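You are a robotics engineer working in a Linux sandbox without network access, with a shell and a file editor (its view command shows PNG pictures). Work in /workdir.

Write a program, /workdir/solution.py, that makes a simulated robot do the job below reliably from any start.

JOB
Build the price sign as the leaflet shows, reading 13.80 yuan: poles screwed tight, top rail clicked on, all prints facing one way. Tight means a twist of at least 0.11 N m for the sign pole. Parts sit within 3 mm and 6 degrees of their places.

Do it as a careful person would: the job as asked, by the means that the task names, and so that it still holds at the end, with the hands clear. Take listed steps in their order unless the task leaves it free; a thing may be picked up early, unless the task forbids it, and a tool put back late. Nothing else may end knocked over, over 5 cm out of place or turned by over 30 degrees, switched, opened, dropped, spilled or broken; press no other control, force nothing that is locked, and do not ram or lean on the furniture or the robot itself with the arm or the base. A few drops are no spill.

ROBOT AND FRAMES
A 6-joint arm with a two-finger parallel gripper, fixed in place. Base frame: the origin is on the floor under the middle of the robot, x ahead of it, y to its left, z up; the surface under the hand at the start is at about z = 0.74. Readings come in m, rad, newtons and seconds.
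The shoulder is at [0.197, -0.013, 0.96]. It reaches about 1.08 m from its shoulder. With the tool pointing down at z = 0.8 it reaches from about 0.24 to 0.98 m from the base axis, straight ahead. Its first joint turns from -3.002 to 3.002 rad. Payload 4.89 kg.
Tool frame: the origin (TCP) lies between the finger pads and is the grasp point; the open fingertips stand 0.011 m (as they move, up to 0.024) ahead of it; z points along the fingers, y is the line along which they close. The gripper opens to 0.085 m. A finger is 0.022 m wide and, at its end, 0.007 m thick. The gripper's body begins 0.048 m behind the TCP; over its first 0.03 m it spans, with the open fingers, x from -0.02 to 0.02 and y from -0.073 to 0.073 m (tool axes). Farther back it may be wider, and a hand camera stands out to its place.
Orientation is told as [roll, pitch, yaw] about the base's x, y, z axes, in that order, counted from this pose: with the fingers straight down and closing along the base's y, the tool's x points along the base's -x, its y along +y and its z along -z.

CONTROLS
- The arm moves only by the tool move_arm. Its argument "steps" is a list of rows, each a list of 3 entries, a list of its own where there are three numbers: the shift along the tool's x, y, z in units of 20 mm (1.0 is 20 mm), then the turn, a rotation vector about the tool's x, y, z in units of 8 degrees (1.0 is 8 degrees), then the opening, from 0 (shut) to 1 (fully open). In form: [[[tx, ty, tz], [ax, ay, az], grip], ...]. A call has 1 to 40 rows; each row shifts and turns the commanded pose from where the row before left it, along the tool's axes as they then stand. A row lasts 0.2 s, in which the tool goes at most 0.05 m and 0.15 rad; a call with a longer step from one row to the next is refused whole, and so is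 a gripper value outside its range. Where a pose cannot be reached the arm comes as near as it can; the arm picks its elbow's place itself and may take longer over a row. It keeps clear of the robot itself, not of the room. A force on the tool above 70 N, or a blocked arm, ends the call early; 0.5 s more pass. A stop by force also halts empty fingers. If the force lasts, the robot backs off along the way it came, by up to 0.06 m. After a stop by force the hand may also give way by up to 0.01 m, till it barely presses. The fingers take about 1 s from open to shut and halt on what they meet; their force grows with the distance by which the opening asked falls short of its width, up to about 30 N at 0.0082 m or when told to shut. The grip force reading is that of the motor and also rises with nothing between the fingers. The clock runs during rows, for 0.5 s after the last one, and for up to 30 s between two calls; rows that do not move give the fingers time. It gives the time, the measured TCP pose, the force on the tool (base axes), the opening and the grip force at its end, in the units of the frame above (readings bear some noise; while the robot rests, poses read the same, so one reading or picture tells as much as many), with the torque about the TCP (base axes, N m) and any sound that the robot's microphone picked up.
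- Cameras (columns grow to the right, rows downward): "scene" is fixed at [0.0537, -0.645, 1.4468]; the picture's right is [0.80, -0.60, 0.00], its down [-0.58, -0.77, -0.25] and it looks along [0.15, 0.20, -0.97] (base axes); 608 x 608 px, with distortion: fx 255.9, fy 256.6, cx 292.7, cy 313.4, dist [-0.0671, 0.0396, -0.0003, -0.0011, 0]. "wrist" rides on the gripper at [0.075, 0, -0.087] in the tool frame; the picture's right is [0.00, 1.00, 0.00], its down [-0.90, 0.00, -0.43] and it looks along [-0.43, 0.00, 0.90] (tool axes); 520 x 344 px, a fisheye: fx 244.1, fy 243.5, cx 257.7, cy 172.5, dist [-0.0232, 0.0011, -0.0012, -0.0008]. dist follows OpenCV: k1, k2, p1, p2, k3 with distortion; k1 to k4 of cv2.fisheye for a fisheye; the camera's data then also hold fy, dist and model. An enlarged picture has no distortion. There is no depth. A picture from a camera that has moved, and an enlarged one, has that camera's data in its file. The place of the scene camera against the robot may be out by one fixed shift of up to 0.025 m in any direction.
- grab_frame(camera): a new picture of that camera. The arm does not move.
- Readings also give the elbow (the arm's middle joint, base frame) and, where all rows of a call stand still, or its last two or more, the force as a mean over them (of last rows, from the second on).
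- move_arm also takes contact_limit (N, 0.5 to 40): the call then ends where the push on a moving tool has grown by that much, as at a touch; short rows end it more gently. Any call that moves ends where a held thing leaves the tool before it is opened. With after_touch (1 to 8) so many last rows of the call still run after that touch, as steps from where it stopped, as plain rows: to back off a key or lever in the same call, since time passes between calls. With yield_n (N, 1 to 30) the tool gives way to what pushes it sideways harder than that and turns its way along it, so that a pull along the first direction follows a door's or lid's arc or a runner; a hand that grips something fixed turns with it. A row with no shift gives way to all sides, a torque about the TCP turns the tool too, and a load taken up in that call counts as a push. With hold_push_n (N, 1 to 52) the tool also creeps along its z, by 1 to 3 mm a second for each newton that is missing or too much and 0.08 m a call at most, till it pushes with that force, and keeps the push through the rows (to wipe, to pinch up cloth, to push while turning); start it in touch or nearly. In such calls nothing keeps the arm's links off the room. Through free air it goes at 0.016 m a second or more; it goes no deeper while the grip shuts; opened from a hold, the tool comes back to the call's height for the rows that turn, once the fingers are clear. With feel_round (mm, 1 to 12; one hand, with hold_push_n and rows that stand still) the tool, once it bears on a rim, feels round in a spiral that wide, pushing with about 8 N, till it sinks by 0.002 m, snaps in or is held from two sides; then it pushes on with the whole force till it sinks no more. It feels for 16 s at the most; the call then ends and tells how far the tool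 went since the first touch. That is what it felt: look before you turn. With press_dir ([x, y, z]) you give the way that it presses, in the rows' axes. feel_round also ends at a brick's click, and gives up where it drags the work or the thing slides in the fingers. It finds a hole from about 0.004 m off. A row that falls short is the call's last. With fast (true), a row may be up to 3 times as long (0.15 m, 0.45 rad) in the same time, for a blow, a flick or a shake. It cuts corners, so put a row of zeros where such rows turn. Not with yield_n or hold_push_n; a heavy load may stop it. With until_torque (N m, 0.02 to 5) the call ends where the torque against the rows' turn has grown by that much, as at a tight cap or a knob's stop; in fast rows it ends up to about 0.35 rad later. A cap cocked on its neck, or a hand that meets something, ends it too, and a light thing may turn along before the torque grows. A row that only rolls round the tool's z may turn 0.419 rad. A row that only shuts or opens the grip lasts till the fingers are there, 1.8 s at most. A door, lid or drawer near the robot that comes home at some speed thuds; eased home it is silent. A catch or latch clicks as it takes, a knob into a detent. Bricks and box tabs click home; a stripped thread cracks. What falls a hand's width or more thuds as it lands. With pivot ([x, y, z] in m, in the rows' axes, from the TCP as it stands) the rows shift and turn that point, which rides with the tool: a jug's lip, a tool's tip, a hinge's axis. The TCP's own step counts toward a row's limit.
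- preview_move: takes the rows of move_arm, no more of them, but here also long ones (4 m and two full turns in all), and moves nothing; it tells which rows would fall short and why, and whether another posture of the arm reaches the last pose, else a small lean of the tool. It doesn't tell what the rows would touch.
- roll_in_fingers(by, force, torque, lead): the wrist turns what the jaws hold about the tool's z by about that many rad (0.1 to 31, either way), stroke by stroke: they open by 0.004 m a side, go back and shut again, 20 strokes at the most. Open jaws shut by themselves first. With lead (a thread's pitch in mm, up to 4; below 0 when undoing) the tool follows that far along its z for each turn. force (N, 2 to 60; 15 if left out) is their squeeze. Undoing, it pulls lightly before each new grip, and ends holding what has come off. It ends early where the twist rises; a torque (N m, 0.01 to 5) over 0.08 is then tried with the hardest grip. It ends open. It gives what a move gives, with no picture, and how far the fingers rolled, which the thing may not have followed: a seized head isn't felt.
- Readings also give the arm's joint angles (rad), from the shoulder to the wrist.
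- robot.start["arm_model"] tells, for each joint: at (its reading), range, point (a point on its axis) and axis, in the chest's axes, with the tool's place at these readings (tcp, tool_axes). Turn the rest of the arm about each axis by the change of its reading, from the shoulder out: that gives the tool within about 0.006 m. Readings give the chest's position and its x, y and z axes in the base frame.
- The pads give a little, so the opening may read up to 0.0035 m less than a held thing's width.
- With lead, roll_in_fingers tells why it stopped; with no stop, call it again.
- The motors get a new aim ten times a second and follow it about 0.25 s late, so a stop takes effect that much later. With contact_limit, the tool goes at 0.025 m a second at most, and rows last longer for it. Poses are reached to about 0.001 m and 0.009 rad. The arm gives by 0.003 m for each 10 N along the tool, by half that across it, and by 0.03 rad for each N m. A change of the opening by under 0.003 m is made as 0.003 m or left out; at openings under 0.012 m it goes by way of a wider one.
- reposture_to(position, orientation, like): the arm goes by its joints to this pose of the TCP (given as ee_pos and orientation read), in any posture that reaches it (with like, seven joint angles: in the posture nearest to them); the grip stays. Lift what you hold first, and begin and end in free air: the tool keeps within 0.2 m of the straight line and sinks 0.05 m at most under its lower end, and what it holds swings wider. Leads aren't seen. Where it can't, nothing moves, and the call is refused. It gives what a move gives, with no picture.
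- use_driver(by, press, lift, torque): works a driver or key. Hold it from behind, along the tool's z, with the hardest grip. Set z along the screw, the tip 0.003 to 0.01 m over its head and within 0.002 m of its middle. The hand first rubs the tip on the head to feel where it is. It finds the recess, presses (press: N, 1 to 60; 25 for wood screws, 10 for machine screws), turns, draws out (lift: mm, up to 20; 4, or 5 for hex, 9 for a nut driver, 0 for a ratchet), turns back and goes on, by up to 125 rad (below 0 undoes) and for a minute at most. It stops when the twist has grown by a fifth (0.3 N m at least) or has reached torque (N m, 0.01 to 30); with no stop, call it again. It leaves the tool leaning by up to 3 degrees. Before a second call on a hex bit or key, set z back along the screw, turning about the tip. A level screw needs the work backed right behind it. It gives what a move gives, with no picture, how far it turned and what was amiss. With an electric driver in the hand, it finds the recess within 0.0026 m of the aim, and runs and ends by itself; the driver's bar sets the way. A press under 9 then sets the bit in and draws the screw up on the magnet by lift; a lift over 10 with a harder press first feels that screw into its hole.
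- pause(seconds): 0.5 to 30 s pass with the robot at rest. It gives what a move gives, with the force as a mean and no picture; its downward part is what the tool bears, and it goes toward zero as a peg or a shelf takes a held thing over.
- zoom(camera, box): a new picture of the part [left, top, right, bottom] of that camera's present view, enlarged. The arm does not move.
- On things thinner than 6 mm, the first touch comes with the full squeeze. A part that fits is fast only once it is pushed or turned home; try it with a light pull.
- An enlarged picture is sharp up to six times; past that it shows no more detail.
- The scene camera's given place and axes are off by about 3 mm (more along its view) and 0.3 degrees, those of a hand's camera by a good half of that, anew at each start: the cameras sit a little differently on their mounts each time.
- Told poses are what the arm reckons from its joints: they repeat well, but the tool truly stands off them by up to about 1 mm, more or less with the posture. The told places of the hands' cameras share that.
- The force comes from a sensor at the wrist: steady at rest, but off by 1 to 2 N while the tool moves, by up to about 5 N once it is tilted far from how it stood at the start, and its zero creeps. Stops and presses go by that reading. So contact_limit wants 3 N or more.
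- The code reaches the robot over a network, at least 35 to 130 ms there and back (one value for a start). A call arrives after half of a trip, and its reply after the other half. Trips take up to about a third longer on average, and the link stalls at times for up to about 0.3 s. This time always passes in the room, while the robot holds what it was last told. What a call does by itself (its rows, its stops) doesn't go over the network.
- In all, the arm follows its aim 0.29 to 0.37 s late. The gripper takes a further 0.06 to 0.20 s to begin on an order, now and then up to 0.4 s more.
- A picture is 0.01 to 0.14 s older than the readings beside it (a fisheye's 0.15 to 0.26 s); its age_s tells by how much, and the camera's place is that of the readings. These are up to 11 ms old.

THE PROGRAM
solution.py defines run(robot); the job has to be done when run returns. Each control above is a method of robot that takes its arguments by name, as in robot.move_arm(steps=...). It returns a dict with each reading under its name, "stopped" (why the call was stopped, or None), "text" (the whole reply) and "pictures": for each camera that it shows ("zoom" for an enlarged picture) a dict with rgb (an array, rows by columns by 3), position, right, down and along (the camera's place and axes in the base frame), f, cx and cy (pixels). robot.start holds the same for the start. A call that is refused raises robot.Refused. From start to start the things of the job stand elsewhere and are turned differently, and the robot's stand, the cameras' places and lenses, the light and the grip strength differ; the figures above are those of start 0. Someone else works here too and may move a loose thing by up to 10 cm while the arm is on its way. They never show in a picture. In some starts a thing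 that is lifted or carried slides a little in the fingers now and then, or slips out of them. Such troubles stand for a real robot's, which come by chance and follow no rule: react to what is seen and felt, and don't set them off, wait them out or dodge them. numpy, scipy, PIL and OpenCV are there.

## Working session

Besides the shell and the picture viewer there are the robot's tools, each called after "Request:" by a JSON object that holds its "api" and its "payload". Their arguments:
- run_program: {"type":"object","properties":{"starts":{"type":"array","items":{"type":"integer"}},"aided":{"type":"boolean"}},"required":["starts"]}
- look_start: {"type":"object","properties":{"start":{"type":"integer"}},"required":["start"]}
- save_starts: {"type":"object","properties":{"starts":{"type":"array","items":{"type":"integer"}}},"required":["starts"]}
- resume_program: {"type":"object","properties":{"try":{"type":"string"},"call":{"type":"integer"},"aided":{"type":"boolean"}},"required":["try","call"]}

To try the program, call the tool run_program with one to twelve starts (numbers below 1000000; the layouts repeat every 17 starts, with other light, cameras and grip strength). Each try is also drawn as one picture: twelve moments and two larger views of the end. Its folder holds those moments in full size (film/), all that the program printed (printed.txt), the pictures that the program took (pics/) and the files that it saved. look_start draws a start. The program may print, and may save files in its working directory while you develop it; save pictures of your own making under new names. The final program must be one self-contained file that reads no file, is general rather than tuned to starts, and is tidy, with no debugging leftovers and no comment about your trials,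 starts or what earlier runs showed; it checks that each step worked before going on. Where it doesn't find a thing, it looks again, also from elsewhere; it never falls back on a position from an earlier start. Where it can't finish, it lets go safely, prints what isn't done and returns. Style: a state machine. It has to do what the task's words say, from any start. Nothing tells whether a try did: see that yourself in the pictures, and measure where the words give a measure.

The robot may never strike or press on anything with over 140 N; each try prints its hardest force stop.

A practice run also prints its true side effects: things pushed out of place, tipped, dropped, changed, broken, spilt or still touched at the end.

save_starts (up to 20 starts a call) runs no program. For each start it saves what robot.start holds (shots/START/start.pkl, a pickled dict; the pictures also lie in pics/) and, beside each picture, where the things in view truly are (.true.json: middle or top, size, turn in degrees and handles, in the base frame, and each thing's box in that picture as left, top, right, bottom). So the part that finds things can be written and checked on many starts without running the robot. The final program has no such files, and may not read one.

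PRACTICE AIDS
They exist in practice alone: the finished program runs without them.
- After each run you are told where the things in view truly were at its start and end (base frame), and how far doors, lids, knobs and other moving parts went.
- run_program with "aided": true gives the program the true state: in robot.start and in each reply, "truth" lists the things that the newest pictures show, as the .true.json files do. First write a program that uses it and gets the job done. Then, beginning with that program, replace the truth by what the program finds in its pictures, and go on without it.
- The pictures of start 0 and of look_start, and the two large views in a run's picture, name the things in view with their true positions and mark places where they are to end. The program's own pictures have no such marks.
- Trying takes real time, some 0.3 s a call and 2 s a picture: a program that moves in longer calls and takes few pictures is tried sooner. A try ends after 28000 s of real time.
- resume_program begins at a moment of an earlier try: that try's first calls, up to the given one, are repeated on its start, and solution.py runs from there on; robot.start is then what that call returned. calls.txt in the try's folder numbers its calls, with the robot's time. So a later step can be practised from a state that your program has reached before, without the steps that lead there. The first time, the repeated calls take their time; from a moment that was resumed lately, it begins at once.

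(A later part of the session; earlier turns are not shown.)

Request:
{"api": "run_program", "payload": {"starts": [120,67,68,69,70,71,72,73,74,75,76,77], "aided": true}}

```text
start 120: the program ran to its end; ended at 1349 s after 649 calls; force stops 0; side effects: none; picture: runs/044_start120/film.png
truly, at the start (base frame, m): sign base middle [0.421, 0.765, 0.752], turned 157.0 degrees; price frame middle [0.791, 0.723, 0.782], turned -12.0 degrees; yuan tile middle [0.233, 0.65, 0.781], turned 23.0 degrees; number one tile middle [0.127, 0.692, 0.781], turned 23.0 degrees; number three tile middle [0.084, 0.587, 0.781], turned 23.0 degrees; number eight tile middle [0.077, 0.671, 0.781], turned 23.0 degrees; number zero tile middle [0.183, 0.629, 0.781], turned 23.0 degrees; name card middle [0.64, 0.625, 0.782], turned 0.0 degrees; orange starburst middle [0.77, 0.588, 0.795], turned 0.0 degrees; sign pole middle [0.368, 0.587, 0.751], turned 120.0 degrees; sign pole middle [0.533, 0.689, 0.757], turned -27.0 degrees; top rail middle [0.623, 0.499, 0.751], turned 168.0 degrees; number seven tile middle [0.133, 0.608, 0.781], turned 23.0 degrees; number five tile middle [0.177, 0.713, 0.781], turned 23.0 degrees; tile holder middle [0.142, 0.656, 0.754], turned 23.0 degrees; card holder middle [0.68, 0.6, 0.756], turned 0.0 degrees
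truly, at the end (base frame, m): sign base middle [0.421, 0.765, 0.752], turned 157.0 degrees; price frame middle [0.421, 0.765, 0.864], turned -23.0 degrees; yuan tile middle [0.341, 0.799, 0.867], turned -23.0 degrees; number one tile middle [0.379, 0.783, 0.867], turned -22.0 degrees; number three tile middle [0.417, 0.767, 0.867], turned -23.0 degrees; number eight tile middle [0.464, 0.748, 0.867], turned -23.0 degrees; number zero tile middle [0.501, 0.732, 0.867], turned -23.0 degrees; name card middle [0.401, 0.774, 0.939], turned -23.0 degrees; orange starburst middle [0.506, 0.73, 0.952], turned -23.0 degrees; sign pole middle [0.357, 0.792, 0.794], turned -115.0 degrees; sign pole middle [0.486, 0.738, 0.794], turned -162.0 degrees; top rail middle [0.421, 0.765, 0.913], turned -23.0 degrees; number seven tile middle [0.133, 0.608, 0.781], turned 23.0 degrees; number five tile middle [0.177, 0.713, 0.781], turned 23.0 degrees; tile holder middle [0.142, 0.656, 0.754], turned 23.0 degrees
TAKE: the pole is no longer where it was
The sign is built.

start 67: the program ran to its end; ended at 1010 s after 491 calls; force stops 0; side effects: none; picture: runs/044_start67/film.png
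truly, at the start (base frame, m): sign base middle [0.501, 0.495, 0.752], turned 153.0 degrees; price frame middle [0.819, 0.296, 0.782], turned -20.0 degrees; yuan tile middle [0.288, 0.553, 0.781], turned -45.0 degrees; number one tile middle [0.287, 0.667, 0.781], turned -45.0 degrees; number three tile middle [0.173, 0.668, 0.781], turned -45.0 degrees; number eight tile middle [0.249, 0.705, 0.781], turned -45.0 degrees; number zero tile middle [0.25, 0.591, 0.781], turned -45.0 degrees; name card middle [0.573, 0.21, 0.782], turned -54.0 degrees; orange starburst middle [0.619, 0.083, 0.795], turned -54.0 degrees; sign pole middle [0.704, 0.09, 0.751], turned 179.0 degrees; sign pole middle [0.37, 0.362, 0.751], turned -154.0 degrees; top rail middle [0.662, 0.226, 0.755], turned -53.0 degrees; number five tile middle [0.325, 0.629, 0.781], turned -45.0 degrees; leaflet middle [0.607, 0.712, 0.873], turned -38.0 degrees; card holder middle [0.576, 0.163, 0.756], turned -54.0 degrees; number seven tile middle [0.211, 0.629, 0.781], turned -45.0 degrees
truly, at the end (base frame, m): sign base middle [0.5, 0.495, 0.752], turned 154.0 degrees; price frame middle [0.499, 0.495, 0.864], turned -26.0 degrees; name card middle [0.479, 0.505, 0.939], turned -26.0 degrees; orange starburst middle [0.582, 0.455, 0.952], turned -26.0 degrees; sign pole middle [0.437, 0.526, 0.794], turned -54.0 degrees; sign pole middle [0.563, 0.464, 0.794], turned -25.0 degrees; top rail middle [0.499, 0.495, 0.913], turned -26.0 degrees; card holder middle [0.576, 0.163, 0.756], turned -54.0 degrees
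The sign is built.

start 68: the program ran to its end; ended at 1087 s after 506 calls; force stops 0; side effects: none; picture: runs/044_start68/film.png
truly, at the start (base frame, m): sign base middle [0.225, -0.522, 0.752], turned -162.0 degrees; price frame middle [-0.05, -0.689, 0.782], turned 57.0 degrees; yuan tile middle [0.485, -0.478, 0.781], turned -135.0 degrees; number one tile middle [0.599, -0.477, 0.781], turned -135.0 degrees; number three tile middle [0.598, -0.363, 0.781], turned -135.0 degrees; number eight tile middle [0.636, -0.438, 0.781], turned -135.0 degrees; number zero tile middle [0.523, -0.44, 0.781], turned -135.0 degrees; name card middle [0.108, -0.737, 0.782], turned -140.0 degrees; orange starburst middle [-0.016, -0.792, 0.795], turned -140.0 degrees; sign pole middle [0.116, -0.877, 0.751], turned 57.0 degrees; sign pole middle [0.294, -0.703, 0.751], turned 79.0 degrees; top rail middle [0.124, -0.803, 0.755], turned -135.0 degrees; card holder middle [0.061, -0.743, 0.756], turned -140.0 degrees
truly, at the end (base frame, m): sign base middle [0.225, -0.522, 0.752], turned -162.0 degrees; price frame middle [0.225, -0.522, 0.864], turned -162.0 degrees; yuan tile middle [0.307, -0.495, 0.867], turned -162.0 degrees; number one tile middle [0.268, -0.508, 0.867], turned -162.0 degrees; number three tile middle [0.229, -0.521, 0.867], turned -162.0 degrees; number eight tile middle [0.181, -0.536, 0.867], turned -162.0 degrees; number zero tile middle [0.141, -0.549, 0.867], turned -162.0 degrees; name card middle [0.246, -0.515, 0.939], turned -162.0 degrees; orange starburst middle [0.138, -0.55, 0.952], turned -162.0 degrees; sign pole middle [0.159, -0.544, 0.794], turned -113.0 degrees; sign pole middle [0.292, -0.501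, 0.794], turned -67.0 degrees; top rail middle [0.225, -0.522, 0.913], turned -162.0 degrees; number seven tile middle [0.56, -0.401, 0.781], turned -135.0 degrees; tile holder middle [0.57, -0.449, 0.754], turned -135.0 degrees; number five tile middle [0.561, -0.515, 0.781], turned -135.0 degrees
The sign is built.

start 69: the program ran to its end; ended at 1256 s after 619 calls; force stops 0; side effects: none; picture: runs/044_start69/film.png
truly, at the start (base frame, m): sign base middle [0.421, 0.765, 0.752], turned 157.0 degrees; price frame middle [0.791, 0.723, 0.782], turned -12.0 degrees; yuan tile middle [0.233, 0.65, 0.781], turned 23.0 degrees; number one tile middle [0.127, 0.692, 0.781], turned 23.0 degrees; number three tile middle [0.084, 0.587, 0.781], turned 23.0 degrees; number eight tile middle [0.077, 0.671, 0.781], turned 23.0 degrees; number zero tile middle [0.183, 0.629, 0.781], turned 23.0 degrees; name card middle [0.64, 0.625, 0.782], turned 0.0 degrees; orange starburst middle [0.77, 0.588, 0.795], turned 0.0 degrees; sign pole middle [0.368, 0.587, 0.751], turned 120.0 degrees; sign pole middle [0.533, 0.689, 0.757], turned -27.0 degrees; top rail middle [0.623, 0.499, 0.751], turned 168.0 degrees; number seven tile middle [0.133, 0.608, 0.781], turned 23.0 degrees; tile holder middle [0.142, 0.656, 0.754], turned 23.0 degrees; number five tile middle [0.177, 0.713, 0.781], turned 23.0 degrees
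truly, at the end (base frame, m): sign base middle [0.421, 0.765, 0.752], turned 157.0 degrees; price frame middle [0.421, 0.765, 0.864], turned -23.0 degrees; yuan tile middle [0.341, 0.799, 0.867], turned -23.0 degrees; number one tile middle [0.379, 0.782, 0.867], turned -23.0 degrees; number three tile middle [0.417, 0.766, 0.867], turned -23.0 degrees; number eight tile middle [0.463, 0.747, 0.867], turned -23.0 degrees; number zero tile middle [0.501, 0.73, 0.867], turned -23.0 degrees; name card middle [0.4, 0.773, 0.939], turned -23.0 degrees; orange starburst middle [0.505, 0.728, 0.952], turned -24.0 degrees; sign pole middle [0.357, 0.792, 0.794], turned -103.0 degrees; sign pole middle [0.486, 0.737, 0.794], turned 178.0 degrees; top rail middle [0.421, 0.765, 0.913], turned -23.0 degrees; number seven tile middle [0.133, 0.608, 0.781], turned 23.0 degrees; number five tile middle [0.177, 0.713, 0.781], turned 23.0 degrees; tile holder middle [0.142, 0.656, 0.754], turned 23.0 degrees
The sign is built.

start 70: the program ran to its end; ended at 1293 s after 661 calls; force stops 0; side effects: none; picture: runs/044_start70/film.png
truly, at the start (base frame, m): sign base middle [0.465, 0.454, 0.752], turned -9.0 degrees; price frame middle [0.838, 0.736, 0.782], turned -144.0 degrees; yuan tile middle [0.337, 0.602, 0.781], turned -1.0 degrees; number one tile middle [0.258, 0.684, 0.781], turned -1.0 degrees; number three tile middle [0.175, 0.606, 0.781], turned -1.0 degrees; number eight tile middle [0.204, 0.685, 0.781], turned -1.0 degrees; number zero tile middle [0.283, 0.603, 0.781], turned -1.0 degrees; name card middle [0.74, 0.525, 0.782], turned 0.0 degrees; orange starburst middle [0.87, 0.488, 0.795], turned 0.0 degrees; sign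 pole middle [0.731, 0.409, 0.751], turned -32.0 degrees; sign pole middle [0.673, 0.728, 0.751], turned -114.0 degrees; top rail middle [0.558, 0.631, 0.751], turned 4.0 degrees
truly, at the end (base frame, m): sign base middle [0.464, 0.453, 0.752], turned -8.0 degrees; price frame middle [0.464, 0.453, 0.864], turned -8.0 degrees; number three tile middle [0.459, 0.454, 0.867], turned -8.0 degrees; number eight tile middle [0.509, 0.446, 0.867], turned -8.0 degrees; number zero tile middle [0.55, 0.44, 0.867], turned -8.0 degrees; name card middle [0.443, 0.456, 0.939], turned -8.0 degrees; orange starburst middle [0.555, 0.439, 0.952], turned -8.0 degrees; sign pole middle [0.533, 0.443, 0.794], turned -140.0 degrees; sign pole middle [0.395, 0.463, 0.794], turned 39.0 degrees; top rail middle [0.464, 0.453, 0.913], turned -8.0 degrees; number five tile middle [0.312, 0.682, 0.781], turned -1.0 degrees; leaflet middle [0.387, 0.881, 0.873], turned 3.0 degrees; number seven tile middle [0.229, 0.604, 0.781], turned -1.0 degrees; tile holder middle [0.257, 0.644, 0.754], turned -1.0 degrees
TAKE: the part slipped out of the fingers
The sign is built.

start 71: the program ran to its end; ended at 1154 s after 555 calls; force stops 0; side effects: none; picture: runs/044_start71/film.png
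truly, at the start (base frame, m): sign base middle [0.4, 0.655, 0.752], turned 74.0 degrees; price frame middle [0.69, 0.823, 0.782], turned -175.0 degrees; yuan tile middle [0.226, 0.729, 0.781], turned -1.0 degrees; number one tile middle [0.147, 0.811, 0.781], turned -1.0 degrees; number three tile middle [0.064, 0.733, 0.781], turned -1.0 degrees; number eight tile middle [0.093, 0.812, 0.781], turned -1.0 degrees; number zero tile middle [0.172, 0.73, 0.781], turned -1.0 degrees; name card middle [0.748, 0.593, 0.782], turned -19.0 degrees; orange starburst middle [0.858, 0.515, 0.795], turned -19.0 degrees; sign pole middle [0.571, 0.481, 0.751], turned -78.0 degrees; sign pole middle [0.779, 0.474, 0.751], turned 133.0 degrees; top rail middle [0.637, 0.69, 0.751], turned 7.0 degrees
truly, at the end (base frame, m): sign base middle [0.399, 0.655, 0.752], turned 74.0 degrees; price frame middle [0.399, 0.656, 0.864], turned -106.0 degrees; yuan tile middle [0.423, 0.74, 0.867], turned -106.0 degrees; number one tile middle [0.412, 0.699, 0.867], turned -106.0 degrees; number eight tile middle [0.387, 0.611, 0.867], turned -106.0 degrees; number zero tile middle [0.375, 0.572, 0.867], turned -106.0 degrees; name card middle [0.405, 0.677, 0.939], turned -106.0 degrees; orange starburst middle [0.375, 0.567, 0.952], turned -106.0 degrees; sign pole middle [0.418, 0.722, 0.794], turned -126.0 degrees; sign pole middle [0.38, 0.588, 0.794], turned -12.0 degrees; top rail middle [0.399, 0.656, 0.913], turned -105.0 degrees; number seven tile middle [0.118, 0.731, 0.781], turned -1.0 degrees; number five tile middle [0.201, 0.81, 0.781], turned -1.0 degrees; tile holder middle [0.146, 0.771, 0.754], turned -1.0 degrees
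The sign is built.

start 72: the program ran to its end; ended at 1486 s after 702 calls; force stops 0; side effects: none; picture: runs/044_start72/film.png
truly, at the start (base frame, m): sign base middle [0.511, 0.467, 0.752], turned -58.0 degrees; price frame middle [0.795, 0.711, 0.782], turned -6.0 degrees; yuan tile middle [0.32, 0.453, 0.781], turned 6.0 degrees; number one tile middle [0.231, 0.524, 0.781], turned 6.0 degrees; number three tile middle [0.159, 0.436, 0.781], turned 6.0 degrees; number eight tile middle [0.178, 0.518, 0.781], turned 6.0 degrees; number zero tile middle [0.267, 0.447, 0.781], turned 6.0 degrees; name card middle [0.724, 0.472, 0.782], turned 11.0 degrees; orange starburst middle [0.858, 0.461, 0.795], turned 11.0 degrees; sign pole middle [0.536, 0.711, 0.751], turned 41.0 degrees; sign pole middle [0.56, 0.632, 0.751], turned 9.0 degrees; top rail middle [0.814, 0.597, 0.751], turned 170.0 degrees; number seven tile middle [0.213, 0.441, 0.781], turned 6.0 degrees; number five tile middle [0.285, 0.529, 0.781], turned 6.0 degrees; tile holder middle [0.236, 0.484, 0.754], turned 6.0 degrees
truly, at the end (base frame, m): sign base middle [0.511, 0.467, 0.752], turned -58.0 degrees; price frame middle [0.511, 0.467, 0.864], turned -58.0 degrees; yuan tile middle [0.464, 0.54, 0.867], turned -58.0 degrees; number one tile middle [0.486, 0.506, 0.867], turned -58.0 degrees; number three tile middle [0.508, 0.472, 0.867], turned -58.0 degrees; number eight tile middle [0.535, 0.428, 0.867], turned -58.0 degrees; number zero tile middle [0.557, 0.393, 0.867], turned -58.0 degrees; name card middle [0.499, 0.486, 0.939], turned -58.0 degrees; orange starburst middle [0.56, 0.39, 0.952], turned -57.0 degrees; sign pole middle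 [0.548, 0.408, 0.794], turned 26.0 degrees; sign pole middle [0.474, 0.527, 0.794], turned -30.0 degrees; top rail middle [0.511, 0.467, 0.913], turned -58.0 degrees; number five tile middle [0.285, 0.529, 0.781], turned 6.0 degrees
PLACE: the part slipped out of the fingers
The sign is built.

start 73: the program ran to its end; ended at 1232 s after 590 calls; force stops 0; side effects: none; picture: runs/044_start73/film.png
truly, at the start (base frame, m): sign base middle [0.436, 0.599, 0.752], turned -96.0 degrees; price frame middle [0.653, 0.77, 0.782], turned -18.0 degrees; yuan tile middle [0.247, 0.698, 0.781], turned 6.0 degrees; number one tile middle [0.158, 0.769, 0.781], turned 6.0 degrees; number three tile middle [0.086, 0.681, 0.781], turned 6.0 degrees; number eight tile middle [0.105, 0.763, 0.781], turned 6.0 degrees; number zero tile middle [0.194, 0.692, 0.781], turned 6.0 degrees; name card middle [0.628, 0.619, 0.782], turned 9.0 degrees; orange starburst middle [0.762, 0.602, 0.795], turned 9.0 degrees; sign pole middle [0.301, 0.544, 0.751], turned 31.0 degrees; sign pole middle [0.699, 0.508, 0.751], turned 51.0 degrees; top rail middle [0.638, 0.481, 0.751], turned 174.0 degrees
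truly, at the end (base frame, m): sign base middle [0.437, 0.599, 0.752], turned -95.0 degrees; price frame middle [0.437, 0.6, 0.864], turned -95.0 degrees; yuan tile middle [0.444, 0.686, 0.867], turned -95.0 degrees; number one tile middle [0.441, 0.645, 0.867], turned -95.0 degrees; number three tile middle [0.437, 0.605, 0.867], turned -95.0 degrees; number eight tile middle [0.433, 0.554, 0.867], turned -95.0 degrees; number zero tile middle [0.429, 0.513, 0.867], turned -95.0 degrees; name card middle [0.437, 0.622, 0.939], turned -95.0 degrees; orange starburst middle [0.429, 0.508, 0.952], turned -95.0 degrees; sign pole middle [0.443, 0.669, 0.794], turned -134.0 degrees; sign pole middle [0.43, 0.529, 0.794], turned -144.0 degrees; top rail middle [0.437, 0.6, 0.913], turned -95.0 degrees; number seven tile middle [0.14, 0.686, 0.781], turned 6.0 degrees; tile holder middle [0.162, 0.729, 0.754], turned 6.0 degrees
The sign is built.

start 74: the program ran to its end; ended at 1207 s after 577 calls; force stops 0; side effects: none; picture: runs/044_start74/film.png
truly, at the start (base frame, m): sign base middle [0.368, 0.682, 0.752], turned 115.0 degrees; price frame middle [0.657, 0.811, 0.782], turned 98.0 degrees; yuan tile middle [0.206, 0.677, 0.781], turned 12.0 degrees; number one tile middle [0.11, 0.738, 0.781], turned 12.0 degrees; number three tile middle [0.047, 0.643, 0.781], turned 12.0 degrees; number eight tile middle [0.057, 0.727, 0.781], turned 12.0 degrees; number zero tile middle [0.153, 0.666, 0.781], turned 12.0 degrees; name card middle [0.668, 0.571, 0.782], turned -1.0 degrees; orange starburst middle [0.797, 0.531, 0.795], turned -1.0 degrees; sign pole middle [0.554, 0.772, 0.751], turned -11.0 degrees; sign pole middle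 [0.542, 0.427, 0.751], turned -31.0 degrees; top rail middle [0.659, 0.65, 0.751], turned 179.0 degrees; number seven tile middle [0.1, 0.655, 0.781], turned 12.0 degrees; number five tile middle [0.162, 0.75, 0.781], turned 12.0 degrees; tile holder middle [0.118, 0.7, 0.754], turned 12.0 degrees
truly, at the end (base frame, m): sign base middle [0.368, 0.681, 0.752], turned 115.0 degrees; price frame middle [0.369, 0.682, 0.864], turned -65.0 degrees; yuan tile middle [0.332, 0.76, 0.867], turned -65.0 degrees; number one tile middle [0.349, 0.724, 0.867], turned -65.0 degrees; number three tile middle [0.366, 0.686, 0.867], turned -65.0 degrees; number eight tile middle [0.388, 0.64, 0.867], turned -65.0 degrees; number zero tile middle [0.405, 0.603, 0.867], turned -65.0 degrees; name card middle [0.359, 0.701, 0.939], turned -65.0 degrees; orange starburst middle [0.407, 0.598, 0.952], turned -65.0 degrees; sign pole middle [0.398, 0.617, 0.794], turned -119.0 degrees; sign pole middle [0.339, 0.745, 0.794], turned -109.0 degrees; top rail middle [0.369, 0.682, 0.913], turned -65.0 degrees; number seven tile middle [0.1, 0.655, 0.781], turned 12.0 degrees; number five tile middle [0.162, 0.75, 0.781], turned 12.0 degrees; tile holder middle [0.118, 0.7, 0.754], turned 12.0 degrees
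The sign is built.

start 75: the program ran to its end; ended at 1546 s after 729 calls; force stops 0; side effects: none; picture: runs/044_start75/film.png
truly, at the start (base frame, m): sign base middle [0.509, 0.584, 0.752], turned 16.0 degrees; price frame middle [0.77, 0.62, 0.782], turned -2.0 degrees; yuan tile middle [0.256, 0.44, 0.781], turned -7.0 degrees; number one tile middle [0.185, 0.529, 0.781], turned -7.0 degrees; number three tile middle [0.095, 0.459, 0.781], turned -7.0 degrees; number eight tile middle [0.132, 0.535, 0.781], turned -7.0 degrees; number zero tile middle [0.203, 0.446, 0.781], turned -7.0 degrees; name card middle [0.747, 0.545, 0.782], turned -11.0 degrees; orange starburst middle [0.868, 0.484, 0.795], turned -11.0 degrees; sign pole middle [0.408, 0.347, 0.751], turned 76.0 degrees; sign pole middle [0.835, 0.665, 0.751], turned -15.0 degrees; top rail middle [0.866, 0.384, 0.751], turned 179.0 degrees; number five tile middle [0.239, 0.523, 0.781], turned -7.0 degrees; number seven tile middle [0.149, 0.453, 0.781], turned -7.0 degrees; tile holder middle [0.181, 0.489, 0.754], turned -7.0 degrees
truly, at the end (base frame, m): sign base middle [0.509, 0.584, 0.752], turned 16.0 degrees; price frame middle [0.51, 0.584, 0.864], turned 16.0 degrees; yuan tile middle [0.427, 0.56, 0.867], turned 16.0 degrees; number one tile middle [0.466, 0.571, 0.867], turned 16.0 degrees; name card middle [0.489, 0.578, 0.939], turned 16.0 degrees; orange starburst middle [0.598, 0.609, 0.952], turned 16.0 degrees; sign pole middle [0.442, 0.564, 0.794], turned -110.0 degrees; sign pole middle [0.576, 0.603, 0.794], turned -143.0 degrees; top rail middle [0.51, 0.584, 0.913], turned 16.0 degrees
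TAKE: the part slipped out of the fingers
PLACE: the part slipped out of the fingers
The sign is built.

start 76: the program ran to its end; ended at 1150 s after 550 calls; force stops 0; side effects: none; picture: runs/044_start76/film.png
truly, at the start (base frame, m): sign base middle [0.437, 0.565, 0.752], turned -64.0 degrees; price frame middle [0.784, 0.627, 0.782], turned 9.0 degrees; yuan tile middle [0.234, 0.514, 0.781], turned 24.0 degrees; number one tile middle [0.128, 0.554, 0.781], turned 24.0 degrees; number three tile middle [0.087, 0.447, 0.781], turned 24.0 degrees; number eight tile middle [0.078, 0.531, 0.781], turned 24.0 degrees; number zero tile middle [0.185, 0.492, 0.781], turned 24.0 degrees; name card middle [0.689, 0.401, 0.782], turned -4.0 degrees; orange starburst middle [0.816, 0.355, 0.795], turned -4.0 degrees; sign pole middle [0.914, 0.435, 0.751], turned 166.0 degrees; sign pole middle [0.522, 0.393, 0.751], turned -20.0 degrees; top rail middle [0.7, 0.529, 0.755], turned -6.0 degrees; number seven tile middle [0.136, 0.47, 0.781], turned 24.0 degrees; number five tile middle [0.177, 0.576, 0.781], turned 24.0 degrees; tile holder middle [0.144, 0.517, 0.754], turned 24.0 degrees
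truly, at the end (base frame, m): sign base middle [0.436, 0.564, 0.752], turned -65.0 degrees; price frame middle [0.436, 0.564, 0.864], turned -64.0 degrees; yuan tile middle [0.398, 0.643, 0.867], turned -64.0 degrees; number one tile middle [0.416, 0.605, 0.867], turned -64.0 degrees; number three tile middle [0.433, 0.569, 0.867], turned -64.0 degrees; number eight tile middle [0.456, 0.523, 0.867], turned -64.0 degrees; number zero tile middle [0.473, 0.486, 0.867], turned -64.0 degrees; name card middle [0.428, 0.584, 0.939], turned -64.0 degrees; orange starburst middle [0.476, 0.481, 0.952], turned -64.0 degrees; sign pole middle [0.466, 0.501, 0.794], turned -127.0 degrees; sign pole middle [0.406, 0.627, 0.794], turned -138.0 degrees; top rail middle [0.436, 0.564, 0.913], turned -64.0 degrees; number five tile middle [0.177, 0.576, 0.781], turned 24.0 degrees; number seven tile middle [0.136, 0.47, 0.781], turned 24.0 degrees; tile holder middle [0.144, 0.517, 0.754], turned 24.0 degrees
TAKE: the tile is no longer where it was
CHECK: the tile does not sit in its place
The sign is built.

start 77: the program ran to its end; ended at 2188 s after 876 calls; force stops 0; side effects: none; picture: runs/044_start77/film.png
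truly, at the start (base frame, m): sign base middle [0.588, 0.139, 0.752], turned -126.0 degrees; price frame middle [0.845, -0.136, 0.782], turned -103.0 degrees; yuan tile middle [0.684, 0.37, 0.781], turned -84.0 degrees; number one tile middle [0.755, 0.459, 0.781], turned -84.0 degrees; number three tile middle [0.667, 0.531, 0.781], turned -84.0 degrees; number eight tile middle [0.749, 0.513, 0.781], turned -84.0 degrees; number zero tile middle [0.678, 0.424, 0.781], turned -84.0 degrees; name card middle [0.568, -0.1, 0.782], turned -84.0 degrees; orange starburst middle [0.545, -0.233, 0.795], turned -84.0 degrees; sign pole middle [0.887, -0.171, 0.751], turned 123.0 degrees; sign pole middle [0.766, 0.035, 0.751], turned 130.0 degrees; top rail middle [0.722, -0.214, 0.751], turned 80.0 degrees; number seven tile middle [0.673, 0.478, 0.781], turned -84.0 degrees; tile holder middle [0.716, 0.455, 0.754], turned -84.0 degrees; number five tile middle [0.761, 0.406, 0.781], turned -84.0 degrees
truly, at the end (base frame, m): sign base middle [0.589, 0.139, 0.752], turned -126.0 degrees; price frame middle [0.535, 0.179, 0.758], turned -122.0 degrees; yuan tile middle [0.565, 0.263, 0.752], turned -121.0 degrees; number one tile middle [0.547, 0.226, 0.752], turned -123.0 degrees; number three tile middle [0.518, 0.196, 0.751], turned -124.0 degrees; number eight tile middle [0.491, 0.152, 0.751], turned -122.0 degrees; number zero tile middle [0.799, 0.118, 0.744], turned 139.0 degrees; name card middle [0.568, -0.1, 0.782], turned -84.0 degrees; orange starburst middle [0.545, -0.233, 0.795], turned -84.0 degrees; sign pole middle [0.63, 0.196, 0.794], turned 61.0 degrees; sign pole middle [0.548, 0.082, 0.794], turned -25.0 degrees; top rail middle [0.722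, -0.214, 0.751], turned 80.0 degrees; leaflet middle [0.997, 0.233, 0.873], turned -93.0 degrees
PLACE: the frame is no longer where it was
PLACE: the tile does not go into its place
PLACE: the frame is no longer where it was
PLACE: the frame is no longer where it was
PLACE: the frame is no longer where it was
PLACE: the frame is no longer where it was
Not done: put in the 0 tile; click on the top rail; put in the name card; put in the starburst.
```

```bash
cd /workdir; dev/lg 044_start77 230 > /tmp/l77.txt; grep -n "Done\|PLACE:" /tmp/l77.txt; n=$(grep -n "Done: put in the 8" /tmp/l77.txt | cut -d: -f1); sed -n "$((n-14)),$((n+75))p" /tmp/l77.txt
```

```text
39:Done: screw on the first pole.
76:Done: screw on the second pole.
94:Done: set the frame on the poles.
117:PLACE: the frame is no longer where it was
165:PLACE: the tile does not go into its place
217:Done: put in the yuan tile.
246:Done: put in the 1 tile.
275:Done: put in the 3 tile.
304:Done: put in the 8 tile.
330:PLACE: the frame is no longer where it was
348:PLACE: the frame is no longer where it was
378:PLACE: the frame is no longer where it was
395:PLACE: the frame is no longer where it was
 height 41.0 off [3. 4.6]
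 [483] mv{5, push8} [0.5533, 0.1198, 0.9624]; F[-0.6, -0.3, 7.0]; gap 0.008
 height 41.0 off [2.9 4.7]
 [485] mv{25, cl4} [0.5534, 0.1199, 0.9624]; F[0.2, 0.6, 0.3]; gap 0.008; TOUCH 3
 height 41.0 off [2.7 4.5]
 [486] mv{5, push8, feel_round: 3} [0.552, 0.122, 0.9219]; F[0.2, 0.1, 0.5]; gap 0.008; went [-0.0016, 0.002, -0.0405]; stopped in row 5: it sank and bears again, or is held from two sides;cp is now the measured one
 height 0.6 off [-0.2 -1.9]
 [488] mv{5, cl4} [0.5519, 0.1219, 0.9219]; F[1.1, 0.0, 0.4]; gap 0.008; TOUCH 3
 height 0.6 off [-0.2 -2. ]
== check call 490 t 1132
 fit 80 settle FRAME OK 0.94 0.86 353 [ 0.5 -1. -1.3] [ 0.1 0. -0.7] ERR [ 1.2 -0.3 -1.2] tilt 8/8
 fit 81 settle TILE OK 0.76 0.78 78 [-0.5 -0. 0.1] [-0. -0.1 0.2] ERR [ 0.3 0.2 -1.9] tilt 8/8
 read 8 
 error tile 0.6 0.1 0.2°
Done: put in the 8 tile.
== find call 498 t 1143
 fit 82 settle TILE_HOLDER OK 0.87 0.78 405 [ 0.1 -0.1 -0.1] [-0.2 0.2 0. ] 
 fit 83 settle TILE OK 0.97 0.95 133 [-0.1 -0. 0.4] [ 0.1 -0.1 -0.2] ERR [-0.1 0.5 -0.7] tilt 0/0
 read 0 
== plan call 506 t 1154
 plan tile rough=False w=8 open=[26, 26] goal=True carrier=frame z=[ 0. 0. -1.] p=[ 0. 0. 70.5]
== take call 506 t 1154
 fit 84 approach TILE OK 0.86 0.87 71 [0.7 0. 0.1] [ 0.1 -0.2 0.3] ERR [ 0.5 0.5 -0.7] tilt 0/0
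 [513] mv{7, cl7} [0.6791, 0.4235, 0.8219]; F[0.2, -0.1, 1.2]; gap 0.026
== place call 515 t 1169
 fit 85 inspect TILE OK 0.90 0.90 45 [ 1.3 -0.1 -1.6] [-0. -1.4 -0. ] ERR [2.5 0.3 1.4] tilt 8/7
 fit 86 line_up FRAME OK 0.83 0.91 65 [-0.3 -0.3 0.2] [-0.3 0.1 -0.1] ERR [ 0.2 -1. -0.9] tilt 7/8
 height 45.5 off [3.1 4.8]
 [523] mv{27, cl4} [0.5236, 0.0894, 0.9665]; F[0.6, 0.5, 0.6]; gap 0.008; TOUCH 4
 height 44.3 off [2.9 4.6]
 [524] mv{5, push8} [0.5238, 0.0897, 0.9663]; F[-0.5, 0.6, 7.2]; gap 0.008
 height 44.2 off [2.6 4.8]
 [526] mv{27, cl4} [0.5239, 0.0897, 0.9664]; F[0.5, 0.5, 0.5]; gap 0.008; TOUCH 3
 height 44.2 off [2.4 4.7]
 [527] mv{5, push8, feel_round: 3} [0.5237, 0.0927, 0.8863]; F[0.4, 0.2, 0.0]; gap 0.008; went [-0.0001, 0.0031, -0.08]; heard: thud
 height -38.9 off [-6.6 -5.9]
 [529] mv{16, cl4} [0.5238, 0.0932, 0.9131]; F[0.6, 0.0, -1.3]; gap 0.008
 height -9.1 off [-4.2 -3.1]
 fit 87 inspect TILE OK 0.96 0.96 47 [-1.1 -0.2 -0.8] [-0.3 0.5 0. ] ERR [1.4 0.2 0.5] tilt 7/6
 fit 88 line_up FRAME BAD 0.00 0.10 0 [-0.1 0.1 0. ] [-0. -0. 0.1] ERR! [ 0.7 66.9 106.1] tilt 7/107
PLACE: the frame is no longer where it was
== recover call 533 t 1212
 fit 89 inspect TILE OK 0.96 0.75 51 [-0.8 -0. -0.5] [-0.1 0.3 0. ] ERR [ 0.5 -0. 0.2] tilt 6/6
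 guesses base [587 139 788]
 fit 90 settle STAND OK 0.68 0.60 204 [-0.4 -0.2 0.5] [ 0.1 -0. 0. ] ERR [ 0.3 -0.8 -0.6] tilt 0/0
 guesses frame [535 178 756] [534 179 760] [560 163 767] [558 164 770] [556 164 773]
 fit 91 settle FRAME BAD 0.00 0.01 0 [-0. 0. -0.] [-0. -0. -0.] ERR! [ 0.3 66.7 106.5] tilt 8/107
 guesses base [586 140 788]
 fit 92 settle STAND OK 0.55 0.54 42 [-0.4 -0. -1.2] [ 0. -0.1 -0. ] ERR [-0.1 -0.8 -1.8] tilt 0/0
 guesses base [587 139 788]
 fit 93 settle STAND OK 0.68 0.62 116 [0. 0.3 0.7] [ 0. 0.1 -0. ] ERR [-0.1 -0.5 -1.2] tilt 0/0
 guesses frame [533 179 758] [534 180 760] [534 179 768] [534 179 762] [560 164 763]
 fit 94 settle FRAME BAD 0.00 0.02 0 [ 0. -0.1 0. ] [-0. -0. -0.1] ERR! [ -0.3 66.7 105.9] tilt 8/107
== plan call 560 t 1268
 plan tile rough=False w=8 open=[26] goal=True carrier=frame z=[-0. 0. -1.] p=[ 1.2 -0.1 73.4]
== place call 560 t 1268
 fit 95 inspect TILE OK 1.00 1.00 53 [-1. 0.2 0.2] [0.2 0.9 0. ] ERR [0.6 0.2 0.7] tilt 7/7
 fit 96 line_up FRAME BAD 0.00 0.11 0 [-0. 0.2 -0. ] [-0.1 -0. 0.1] ERR! [ -0.1 66.9 106. ] tilt 8/107
PLACE: the frame is no longer where it was
== recover call 565 t 1288
 fit 97 inspect TILE OK 1.00 1.00 53 [ 0. -0. 0.] [ 0. -0. -0.] ERR [0.6 0.1 0.7] tilt 7/7
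 fit 98 settle STAND OK 0.80 0.65 187 [ 0.4 0.1 -0.3] [ 0. -0. 0.] ERR [ 0.3 -0.5 -1.4] tilt 0/0
 guesses frame [535 179 756] [534 179 759] [558 164 767] [558 166 774] [556 167 775]
 fit 99 settle FRAME BAD 0.00 0.00 0 [-0. -0. 0.] [-0. 0. -0.] ERR! [ 0.1 66.8 105.6] tilt 8/107
 guesses base [589 140 788]
 fit 100 settle STAND OK 0.58 0.64 162 [0.4 0. 0.6] [-0.1 0. 0. ] ERR [ 0.6 -0.4 -0.8] tilt 0/0
 fit 101 settle STAND OK 0.78 0.62 98 [ 0.1 4. -0.7] [-0. -0. 0.] ERR! [ 0.7 3.6 -1.5] tilt 0/0
 guesses frame [534 179 758] [534 179 759] [535 179 762] [560 161 760] [557 163 770]
 fit 102 settle FRAME BAD 0.49 0.40 234 [1.5 4. 0.4] [ 9.3 -0. -0.2] ERR [1.5 1.4 0.2] tilt 87/107
== plan call 590 t 1340
 plan tile rough=True w=8 open=[26] goal=False carrier=None z=[ 0. 0. -1.] p=[ 1. -0.1 73.2]
== place call 590 t 1340
 fit 103 inspect TILE OK 1.00 1.00 72 [ 0.7 0.1 -2.9] [ 0.2 -0. -0. ] ERR [ 1. 0.8 -0.4] tilt 0/1
 height 5.2 off [ 0. -0.8]
 [598] mv{5, cl4} [0.5178, 0.5442, 0.8168]; F[0.3, -0.3, 1.1]; gap 0.008; TOUCH 5
 height 0.6 off [-0.2 -0.9]
== find call 600 t 1386
 guesses tile [518 544 768] [517 544 770]
 fit 104 settle TILE OK 0.70 0.78 153 [ 0.4 -0.6 -1.1] [-0. -0. 0.1] ERR [ 0.9 0.4 -0.4] tilt 0/0
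 read 0 
== plan call 608 t 1398
 plan tile rough=False w=8 open=[26, 26] goal=True carrier=frame z=[ 0. 0. -1.] p=[ 0. 0. 67.5]
== take call 608 t 1398
 fit 105 approach TILE OK 1.00 1.00 104 [-0.4 0. 0. ] [ 0. 0.4 -0.1] ERR [0.8 0.3 0. ] tilt 0/0
 [615] mv{7, cl7} [0.5175, 0.5439, 0.8076]; F[-0.1, -0.1, 0.6]; gap 0.026
== place call 617 t 1412
 fit 106 inspect TILE OK 1.00 0.93 52 [-0.8 0.4 0.2] [-0. 0.6 0.2] ERR [ 0.7 0. -0. ] tilt 7/8
 fit 107 line_up FRAME BAD 0.04 0.13 3 [-0.3 1. -0. ] [-0. -0. 0.5] ERR! [ 0.5 71.9 105.1] tilt 8/107
PLACE: the frame is no longer where it was
== recover call 622 t 1420
```

```bash
cd /workdir; sed -n "76,217p" /tmp/l77.txt | cut -c1-200
```

```text
Done: screw on the second pole.
== find call 185 t 546
 fit 27 settle FRAME OK 0.98 0.91 474 [0. 0.5 0. ] [0.5 0.1 0. ] ERR [-0.2 -0.2 -0.4] tilt 1/0
== plan call 193 t 556
 plan frame rough=False w=4 open=[22, 22] goal=True carrier=base z=[ 0. 0. -1.] p=[-5.1 6.6 54.4]
== take call 193 t 556
 fit 28 approach FRAME OK 0.97 0.95 163 [ 0.7 0.4 -0.3] [ 0.1 -0.1 -0. ] ERR [ 0.3 0. -0.3] tilt 0/0
 [200] mv{7, cl7} [0.8524, -0.1327, 0.7941]; F[0.0, 0.5, 0.3]; gap 0.0224
== place call 202 t 574
 fit 29 inspect FRAME OK 0.94 0.95 87 [-0.7 0.5 1.8] [ 0.4 0.7 -0.1] ERR [0.8 0.1 1.3] tilt 1/0
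 fit 30 line_up STAND OK 1.00 0.98 170 [ 0.3 0.1 -0.6] [ 0.2 0. -0. ] ERR [ 0.5 -0.5 -1.8] tilt 0/0
 height 19.3 off [-0.6 -0.1]
 [210] mv{13, cl4} [0.5969, 0.1392, 0.8764]; F[0.1, 0.2, 0.4]; gap 0.004; TOUCH 11
 height 3.6 off [-0.8 0.1]
== check call 212 t 590
 fit 31 settle STAND OK 0.88 0.87 183 [-0.6 0.1 1.5] [-0.1 -0.2 -0. ] ERR [-0.1 -0.4 -0.3] tilt 0/0
 fit 32 settle FRAME OK 0.88 0.84 497 [ 0.5 -0.8 0.1] [ 0.3 0.1 -0.4] ERR [ 0.2 -0.8 -0.2] tilt 0/0
 error frame 1.2 0.1 0.5°
Done: set the frame on the poles.
== find call 220 t 600
 guesses tile holder [715 456 754] [715 455 754]
 fit 33 settle TILE_HOLDER OK 0.60 0.69 229 [0.9 0.8 0. ] [-0.1 0. -0. ] 
 fit 34 settle TILE OK 0.97 0.95 120 [ 0.2 -0.7 0.6] [ 0.4 -0. 0. ] ERR [-0.1 -0.3 -1.3] tilt 0/0
 read Y 
 read 3 
 read 7 
 read 0 
 read 8 
 read 1 
 read 5 
 fit 35 settle TILE_HOLDER OK 0.84 0.80 324 [ 0.2 -1. 0.3] [-0.2 -0.1 0.1] 
 fit 36 settle TILE OK 0.97 0.97 158 [-0.1 0.2 0.1] [-0.6 0.1 -0.3] ERR [ 0. -0.5 -0.6] tilt 0/0
 read Y 
== plan call 236 t 629
 plan tile rough=False w=8 open=[26, 26] goal=True carrier=frame z=[ 0. 0. -1.] p=[ 0. 0. 70.5]
== take call 236 t 629
 fit 37 approach TILE OK 0.88 0.89 75 [0.2 0.9 0.1] [ 0.3 -0.3 0.2] ERR [ 0.1 0.2 -0.5] tilt 0/0
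 [243] mv{7, cl7} [0.6849, 0.3703, 0.8224]; F[0.2, 0.0, 0.4]; gap 0.026
== place call 245 t 648
 fit 38 inspect TILE OK 0.99 0.93 93 [-0. -1.8 -0.7] [-1.5 2.5 -0.4] ERR [2.1 0.1 2.6] tilt 2/2
 fit 39 line_up FRAME BAD 0.51 0.47 74 [-0.7 -0.8 0.1] [ 0. 0. -1.3] ERR! [ 3.8 -2.3 -9.1] tilt 0/9
PLACE: the frame is no longer where it was
== recover call 250 t 654
 fit 40 inspect TILE OK 0.99 0.93 93 [ 0.2 -0. 0.9] [-0.1 0.7 -0.5] ERR! [2.6 0.2 3.6] tilt 3/2
 fit 41 settle STAND OK 0.98 0.97 178 [ 0.6 -0.6 -1.3] [-0. 0. 0.] ERR [ 0.6 -0.9 -1.6] tilt 0/0
 guesses frame [585 147 870] [585 146 869]
 fit 42 settle FRAME OK 0.86 0.86 478 [-0.3 -3.1 2.4] [ 4.7 -5.1 -2.8] ERR [ 0. -0.6 -1.3] tilt 7/7
== plan call 259 t 668
 plan tile rough=False w=8 open=[26] goal=True carrier=frame z=[ 0.1 0. -1. ] p=[-4.2 -0.2 70.2]
== place call 259 t 668
 fit 43 inspect TILE OK 1.00 0.92 74 [-0.5 1.1 -2. ] [ 0.6 -1.4 0.2] ERR [1.2 0.3 1. ] tilt 8/10
 fit 44 line_up FRAME OK 0.89 0.88 143 [-0. 0.5 0. ] [-0. 0. -0.1] ERR [ 0. -0.1 -1.3] tilt 7/7
 height 45.3 off [3.2 4. ]
 [267] mv{27, cl4} [0.6412, 0.221, 0.9509]; F[0.8, 1.0, 0.2]; gap 0.008; TOUCH 4
 height 42.5 off [2.6 4.1]
 [268] mv{5, push8} [0.6413, 0.221, 0.9504]; F[1.2, 0.2, 7.9]; gap 0.008
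 height 42.2 off [2.7 4.5]
 [270] mv{26, cl4} [0.6412, 0.2207, 0.9505]; F[0.2, 0.2, 0.9]; gap 0.008; TOUCH 3
 height 42.1 off [2.7 4.7]
 [271] mv{5, push8, feel_round: 3} [0.6394, 0.2206, 0.9503]; F[2.7, 3.9, 8.2]; gap 0.008; went [-0.002, 0.0003, 0.0]
 height 41.9 off [4.1 2.7]
 [273] mv{25, cl4} [0.6381, 0.2203, 0.9503]; F[0.9, 0.8, 0.4]; gap 0.008; TOUCH 3
 height 41.8 off [4.7 2. ]
 fit 45 inspect TILE OK 1.00 1.00 74 [-0.2 1.1 -1.1] [ 1.1 -1.1 -0. ] ERR [0.8 0.3 0.1] tilt 9/9
 fit 46 line_up FRAME OK 0.89 0.88 144 [-0.2 -0.3 -0.2] [-1.1 -0.1 0.2] ERR [ 0.4 -0.3 -1.5] tilt 6/6
 height 45.4 off [4.5 2.5]
 [280] mv{27, cl4} [0.6402, 0.2189, 0.9506]; F[0.4, 0.4, 1.0]; gap 0.008; TOUCH 5
 height 41.2 off [4.1 2.5]
 [281] mv{5, push8} [0.6409, 0.2182, 0.9507]; F[1.4, 1.2, 6.8]; gap 0.008
 height 41.3 off [4.1 3.1]
 [283] mv{25, cl4} [0.6414, 0.218, 0.9507]; F[0.8, 0.8, 1.4]; gap 0.008; TOUCH 3
 height 41.3 off [4. 3.5]
 [284] mv{5, push8, feel_round: 3} [0.6382, 0.2191, 0.9506]; F[1.7, 2.5, 8.1]; gap 0.008; went [-0.002, 0.0003, -0.0001]
 height 41.2 off [ 5. -0.1]
 [286] mv{25, cl4} [0.6381, 0.2192, 0.9505]; F[0.6, 0.6, 1.2]; gap 0.008; TOUCH 3
 height 41.1 off [5. 0.1]
 fit 47 inspect TILE OK 1.00 1.00 73 [ 0.3 0. -0.3] [ 0.1 -0.6 0. ] ERR [-0.2 0.6 -0.6] tilt 7/7
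 fit 48 line_up FRAME OK 0.85 0.92 104 [ 0. 0.2 -0. ] [ 0.4 0.1 -0. ] ERR [-0.2 0.4 -1.6] tilt 6/7
 height 45.4 off [4. 3.1]
 [293] mv{27, cl4} [0.6397, 0.2181, 0.951]; F[0.4, 0.6, 0.5]; gap 0.008; TOUCH 4
 height 41.2 off [4. 2.8]
 [294] mv{5, push8} [0.6402, 0.2179, 0.9509]; F[1.0, 1.0, 6.9]; gap 0.008
 height 41.0 off [3.6 3.5]
 [296] mv{25, cl4} [0.6408, 0.2179, 0.9508]; F[0.5, 0.7, 0.6]; gap 0.008; TOUCH 3
 height 41.0 off [3.3 3.8]
 [297] mv{5, push8, feel_round: 3} [0.6377, 0.2188, 0.9508]; F[1.9, 2.5, 8.4]; gap 0.008; went [-0.0021, 0.0003, -0.0001]
 height 40.9 off [5.4 0.9]
 [299] mv{25, cl4} [0.6376, 0.218, 0.9508]; F[0.7, 0.8, 0.1]; gap 0.008; TOUCH 3
 height 40.9 off [5.3 1. ]
PLACE: the tile does not go into its place
== recover call 300 t 785
 fit 49 inspect TILE OK 1.00 1.00 74 [ 0.4 -0. 0.6] [-0. -0.1 0. ] ERR [ 0.7 0.4 -0.1] tilt 7/7
 fit 50 settle STAND OK 0.97 0.97 302 [0.1 0.4 0.5] [-0.1 0.1 -0. ] ERR [ 0.7 -0.6 -1.1] tilt 0/0
 fit 51 settle FRAME OK 0.89 0.85 476 [-0. -1.1 0.1] [ 0.8 -0.2 -0.5] ERR [ 0.8 -0.2 -1.2] tilt 7/7
== plan call 311 t 802
 plan tile rough=True w=8 open=[26] goal=False carrier=None z=[ 0. -0. -1.] p=[-0.2 -0.1 73.1]
== place call 311 t 802
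 fit 52 inspect TILE OK 1.00 1.00 74 [-3.4 -0.1 -3.2] [-0.1 3.1 0. ] ERR [0.8 0.7 0.4] tilt 3/2
 height 4.6 off [-0.3 0.8]
 [319] mv{5, cl4} [0.5196, 0.5051, 0.8172]; F[0.3, 0.4, 0.3]; gap 0.008; TOUCH 5
 height 0.8 off [-0.3 1. ]
== find call 321 t 830
 fit 53 settle TILE OK 0.81 0.87 175 [-0.4 0.4 -1. ] [0. 0.5 0.8] ERR [ 0.4 0.1 -0.2] tilt 0/0
 read Y 
== plan call 329 t 840
 plan tile rough=False w=8 open=[26, 26] goal=True carrier=frame z=[ 0. 0. -1.] p=[ 0. 0. 67.5]
== take call 329 t 840
 fit 54 approach TILE OK 1.00 1.00 104 [-0.2 0.4 0. ] [-0. 0.4 -0.1] ERR [0.5 0.4 0. ] tilt 0/0
 [336] mv{7, cl7} [0.519, 0.5049, 0.8075]; F[-0.2, 0.1, -0.1]; gap 0.026
== place call 338 t 854
 fit 55 inspect TILE OK 1.00 1.00 74 [-0.3 0.6 -0.4] [0.3 0.2 0.1] ERR [ 0.7 0.1 -0.5] tilt 7/7
 fit 56 line_up FRAME OK 0.86 0.85 130 [-0.3 0.1 -0. ] [-0. 0.1 0. ] ERR [ 0.6 -0.1 -1.2] tilt 7/7
 height 45.2 off [4.3 4. ]
 [346] mv{27, cl4} [0.6399, 0.2191, 0.9452]; F[0.5, 0.3, 0.6]; gap 0.0088; TOUCH 5
 height 40.9 off [2.8 3.3]
 [347] mv{5, push8} [0.6404, 0.2189, 0.9449]; F[1.3, 1.5, 8.6]; gap 0.0088
 height 40.7 off [2.9 3.4]
 [349] mv{25, cl4} [0.6401, 0.2188, 0.9449]; F[0.8, 0.7, 0.7]; gap 0.0088; TOUCH 3
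 height 40.6 off [2.9 3.7]
 [350] mv{5, push8, feel_round: 3} [0.6413, 0.2176, 0.9442]; F[0.8, 2.0, 7.7]; gap 0.0088; went [0.0016, -0.0011, -0.0006]
 height 40.2 off [3.2 4.9]
 [352] mv{25, cl4} [0.6407, 0.2179, 0.9445]; F[0.5, 1.1, 0.4]; gap 0.0088; TOUCH 3
 height 40.2 off [3.2 4.9]
 fit 57 inspect TILE OK 1.00 1.00 72 [1.4 0.9 0.2] [ 1. -1.8 -0. ] ERR [-0.2 0.4 -0.5] tilt 9/10
 fit 58 line_up FRAME OK 0.80 0.83 96 [0.2 0.3 0.1] [0.5 0.1 0.1] ERR [ 0.2 0.7 -1.1] tilt 7/7
 height 44.8 off [3.8 3.9]
 [359] mv{27, cl4} [0.6388, 0.2175, 0.945]; F[0.1, 0.5, 1.1]; gap 0.0088; TOUCH 5
 height 40.5 off [3.4 4.3]
 [360] mv{5, push8} [0.6389, 0.2176, 0.9449]; F[1.2, 0.4, 6.6]; gap 0.0088
 height 40.5 off [3.3 4.6]
 [362] mv{25, cl4} [0.6393, 0.2175, 0.9449]; F[0.4, 0.8, 0.7]; gap 0.0088; TOUCH 3
 height 40.4 off [3.2 4.6]
 [363] mv{5, push8, feel_round: 3} [0.6394, 0.2188, 0.9046]; F[0.1, -0.1, 1.7]; gap 0.0088; went [-0.0002, 0.0012, -0.04]; stopped in row 5: it sank and bears again, or is held from two sides;cp is no
 height 0.1 off [-1.1 -0.4]
 [365] mv{5, cl4} [0.6395, 0.2187, 0.9046]; F[1.1, 0.1, 0.5]; gap 0.0088; TOUCH 4
 height 0.1 off [-1.1 -0.3]
== check call 367 t 917
 fit 59 settle FRAME OK 0.96 0.90 445 [-0.5 -1.1 0.5] [-0.5 -0.1 -0.4] ERR [ 0.4 -0.8 0.4] tilt 7/7
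 fit 60 settle TILE OK 1.00 0.99 86 [ 0.2 -0.1 0.1] [ 0.3 -0.1 0. ] ERR [ 0.2 -0.6 -0.5] tilt 7/7
 read Y 
 error tile 0.3 0.1 0.3°
Done: put in the yuan tile.
```

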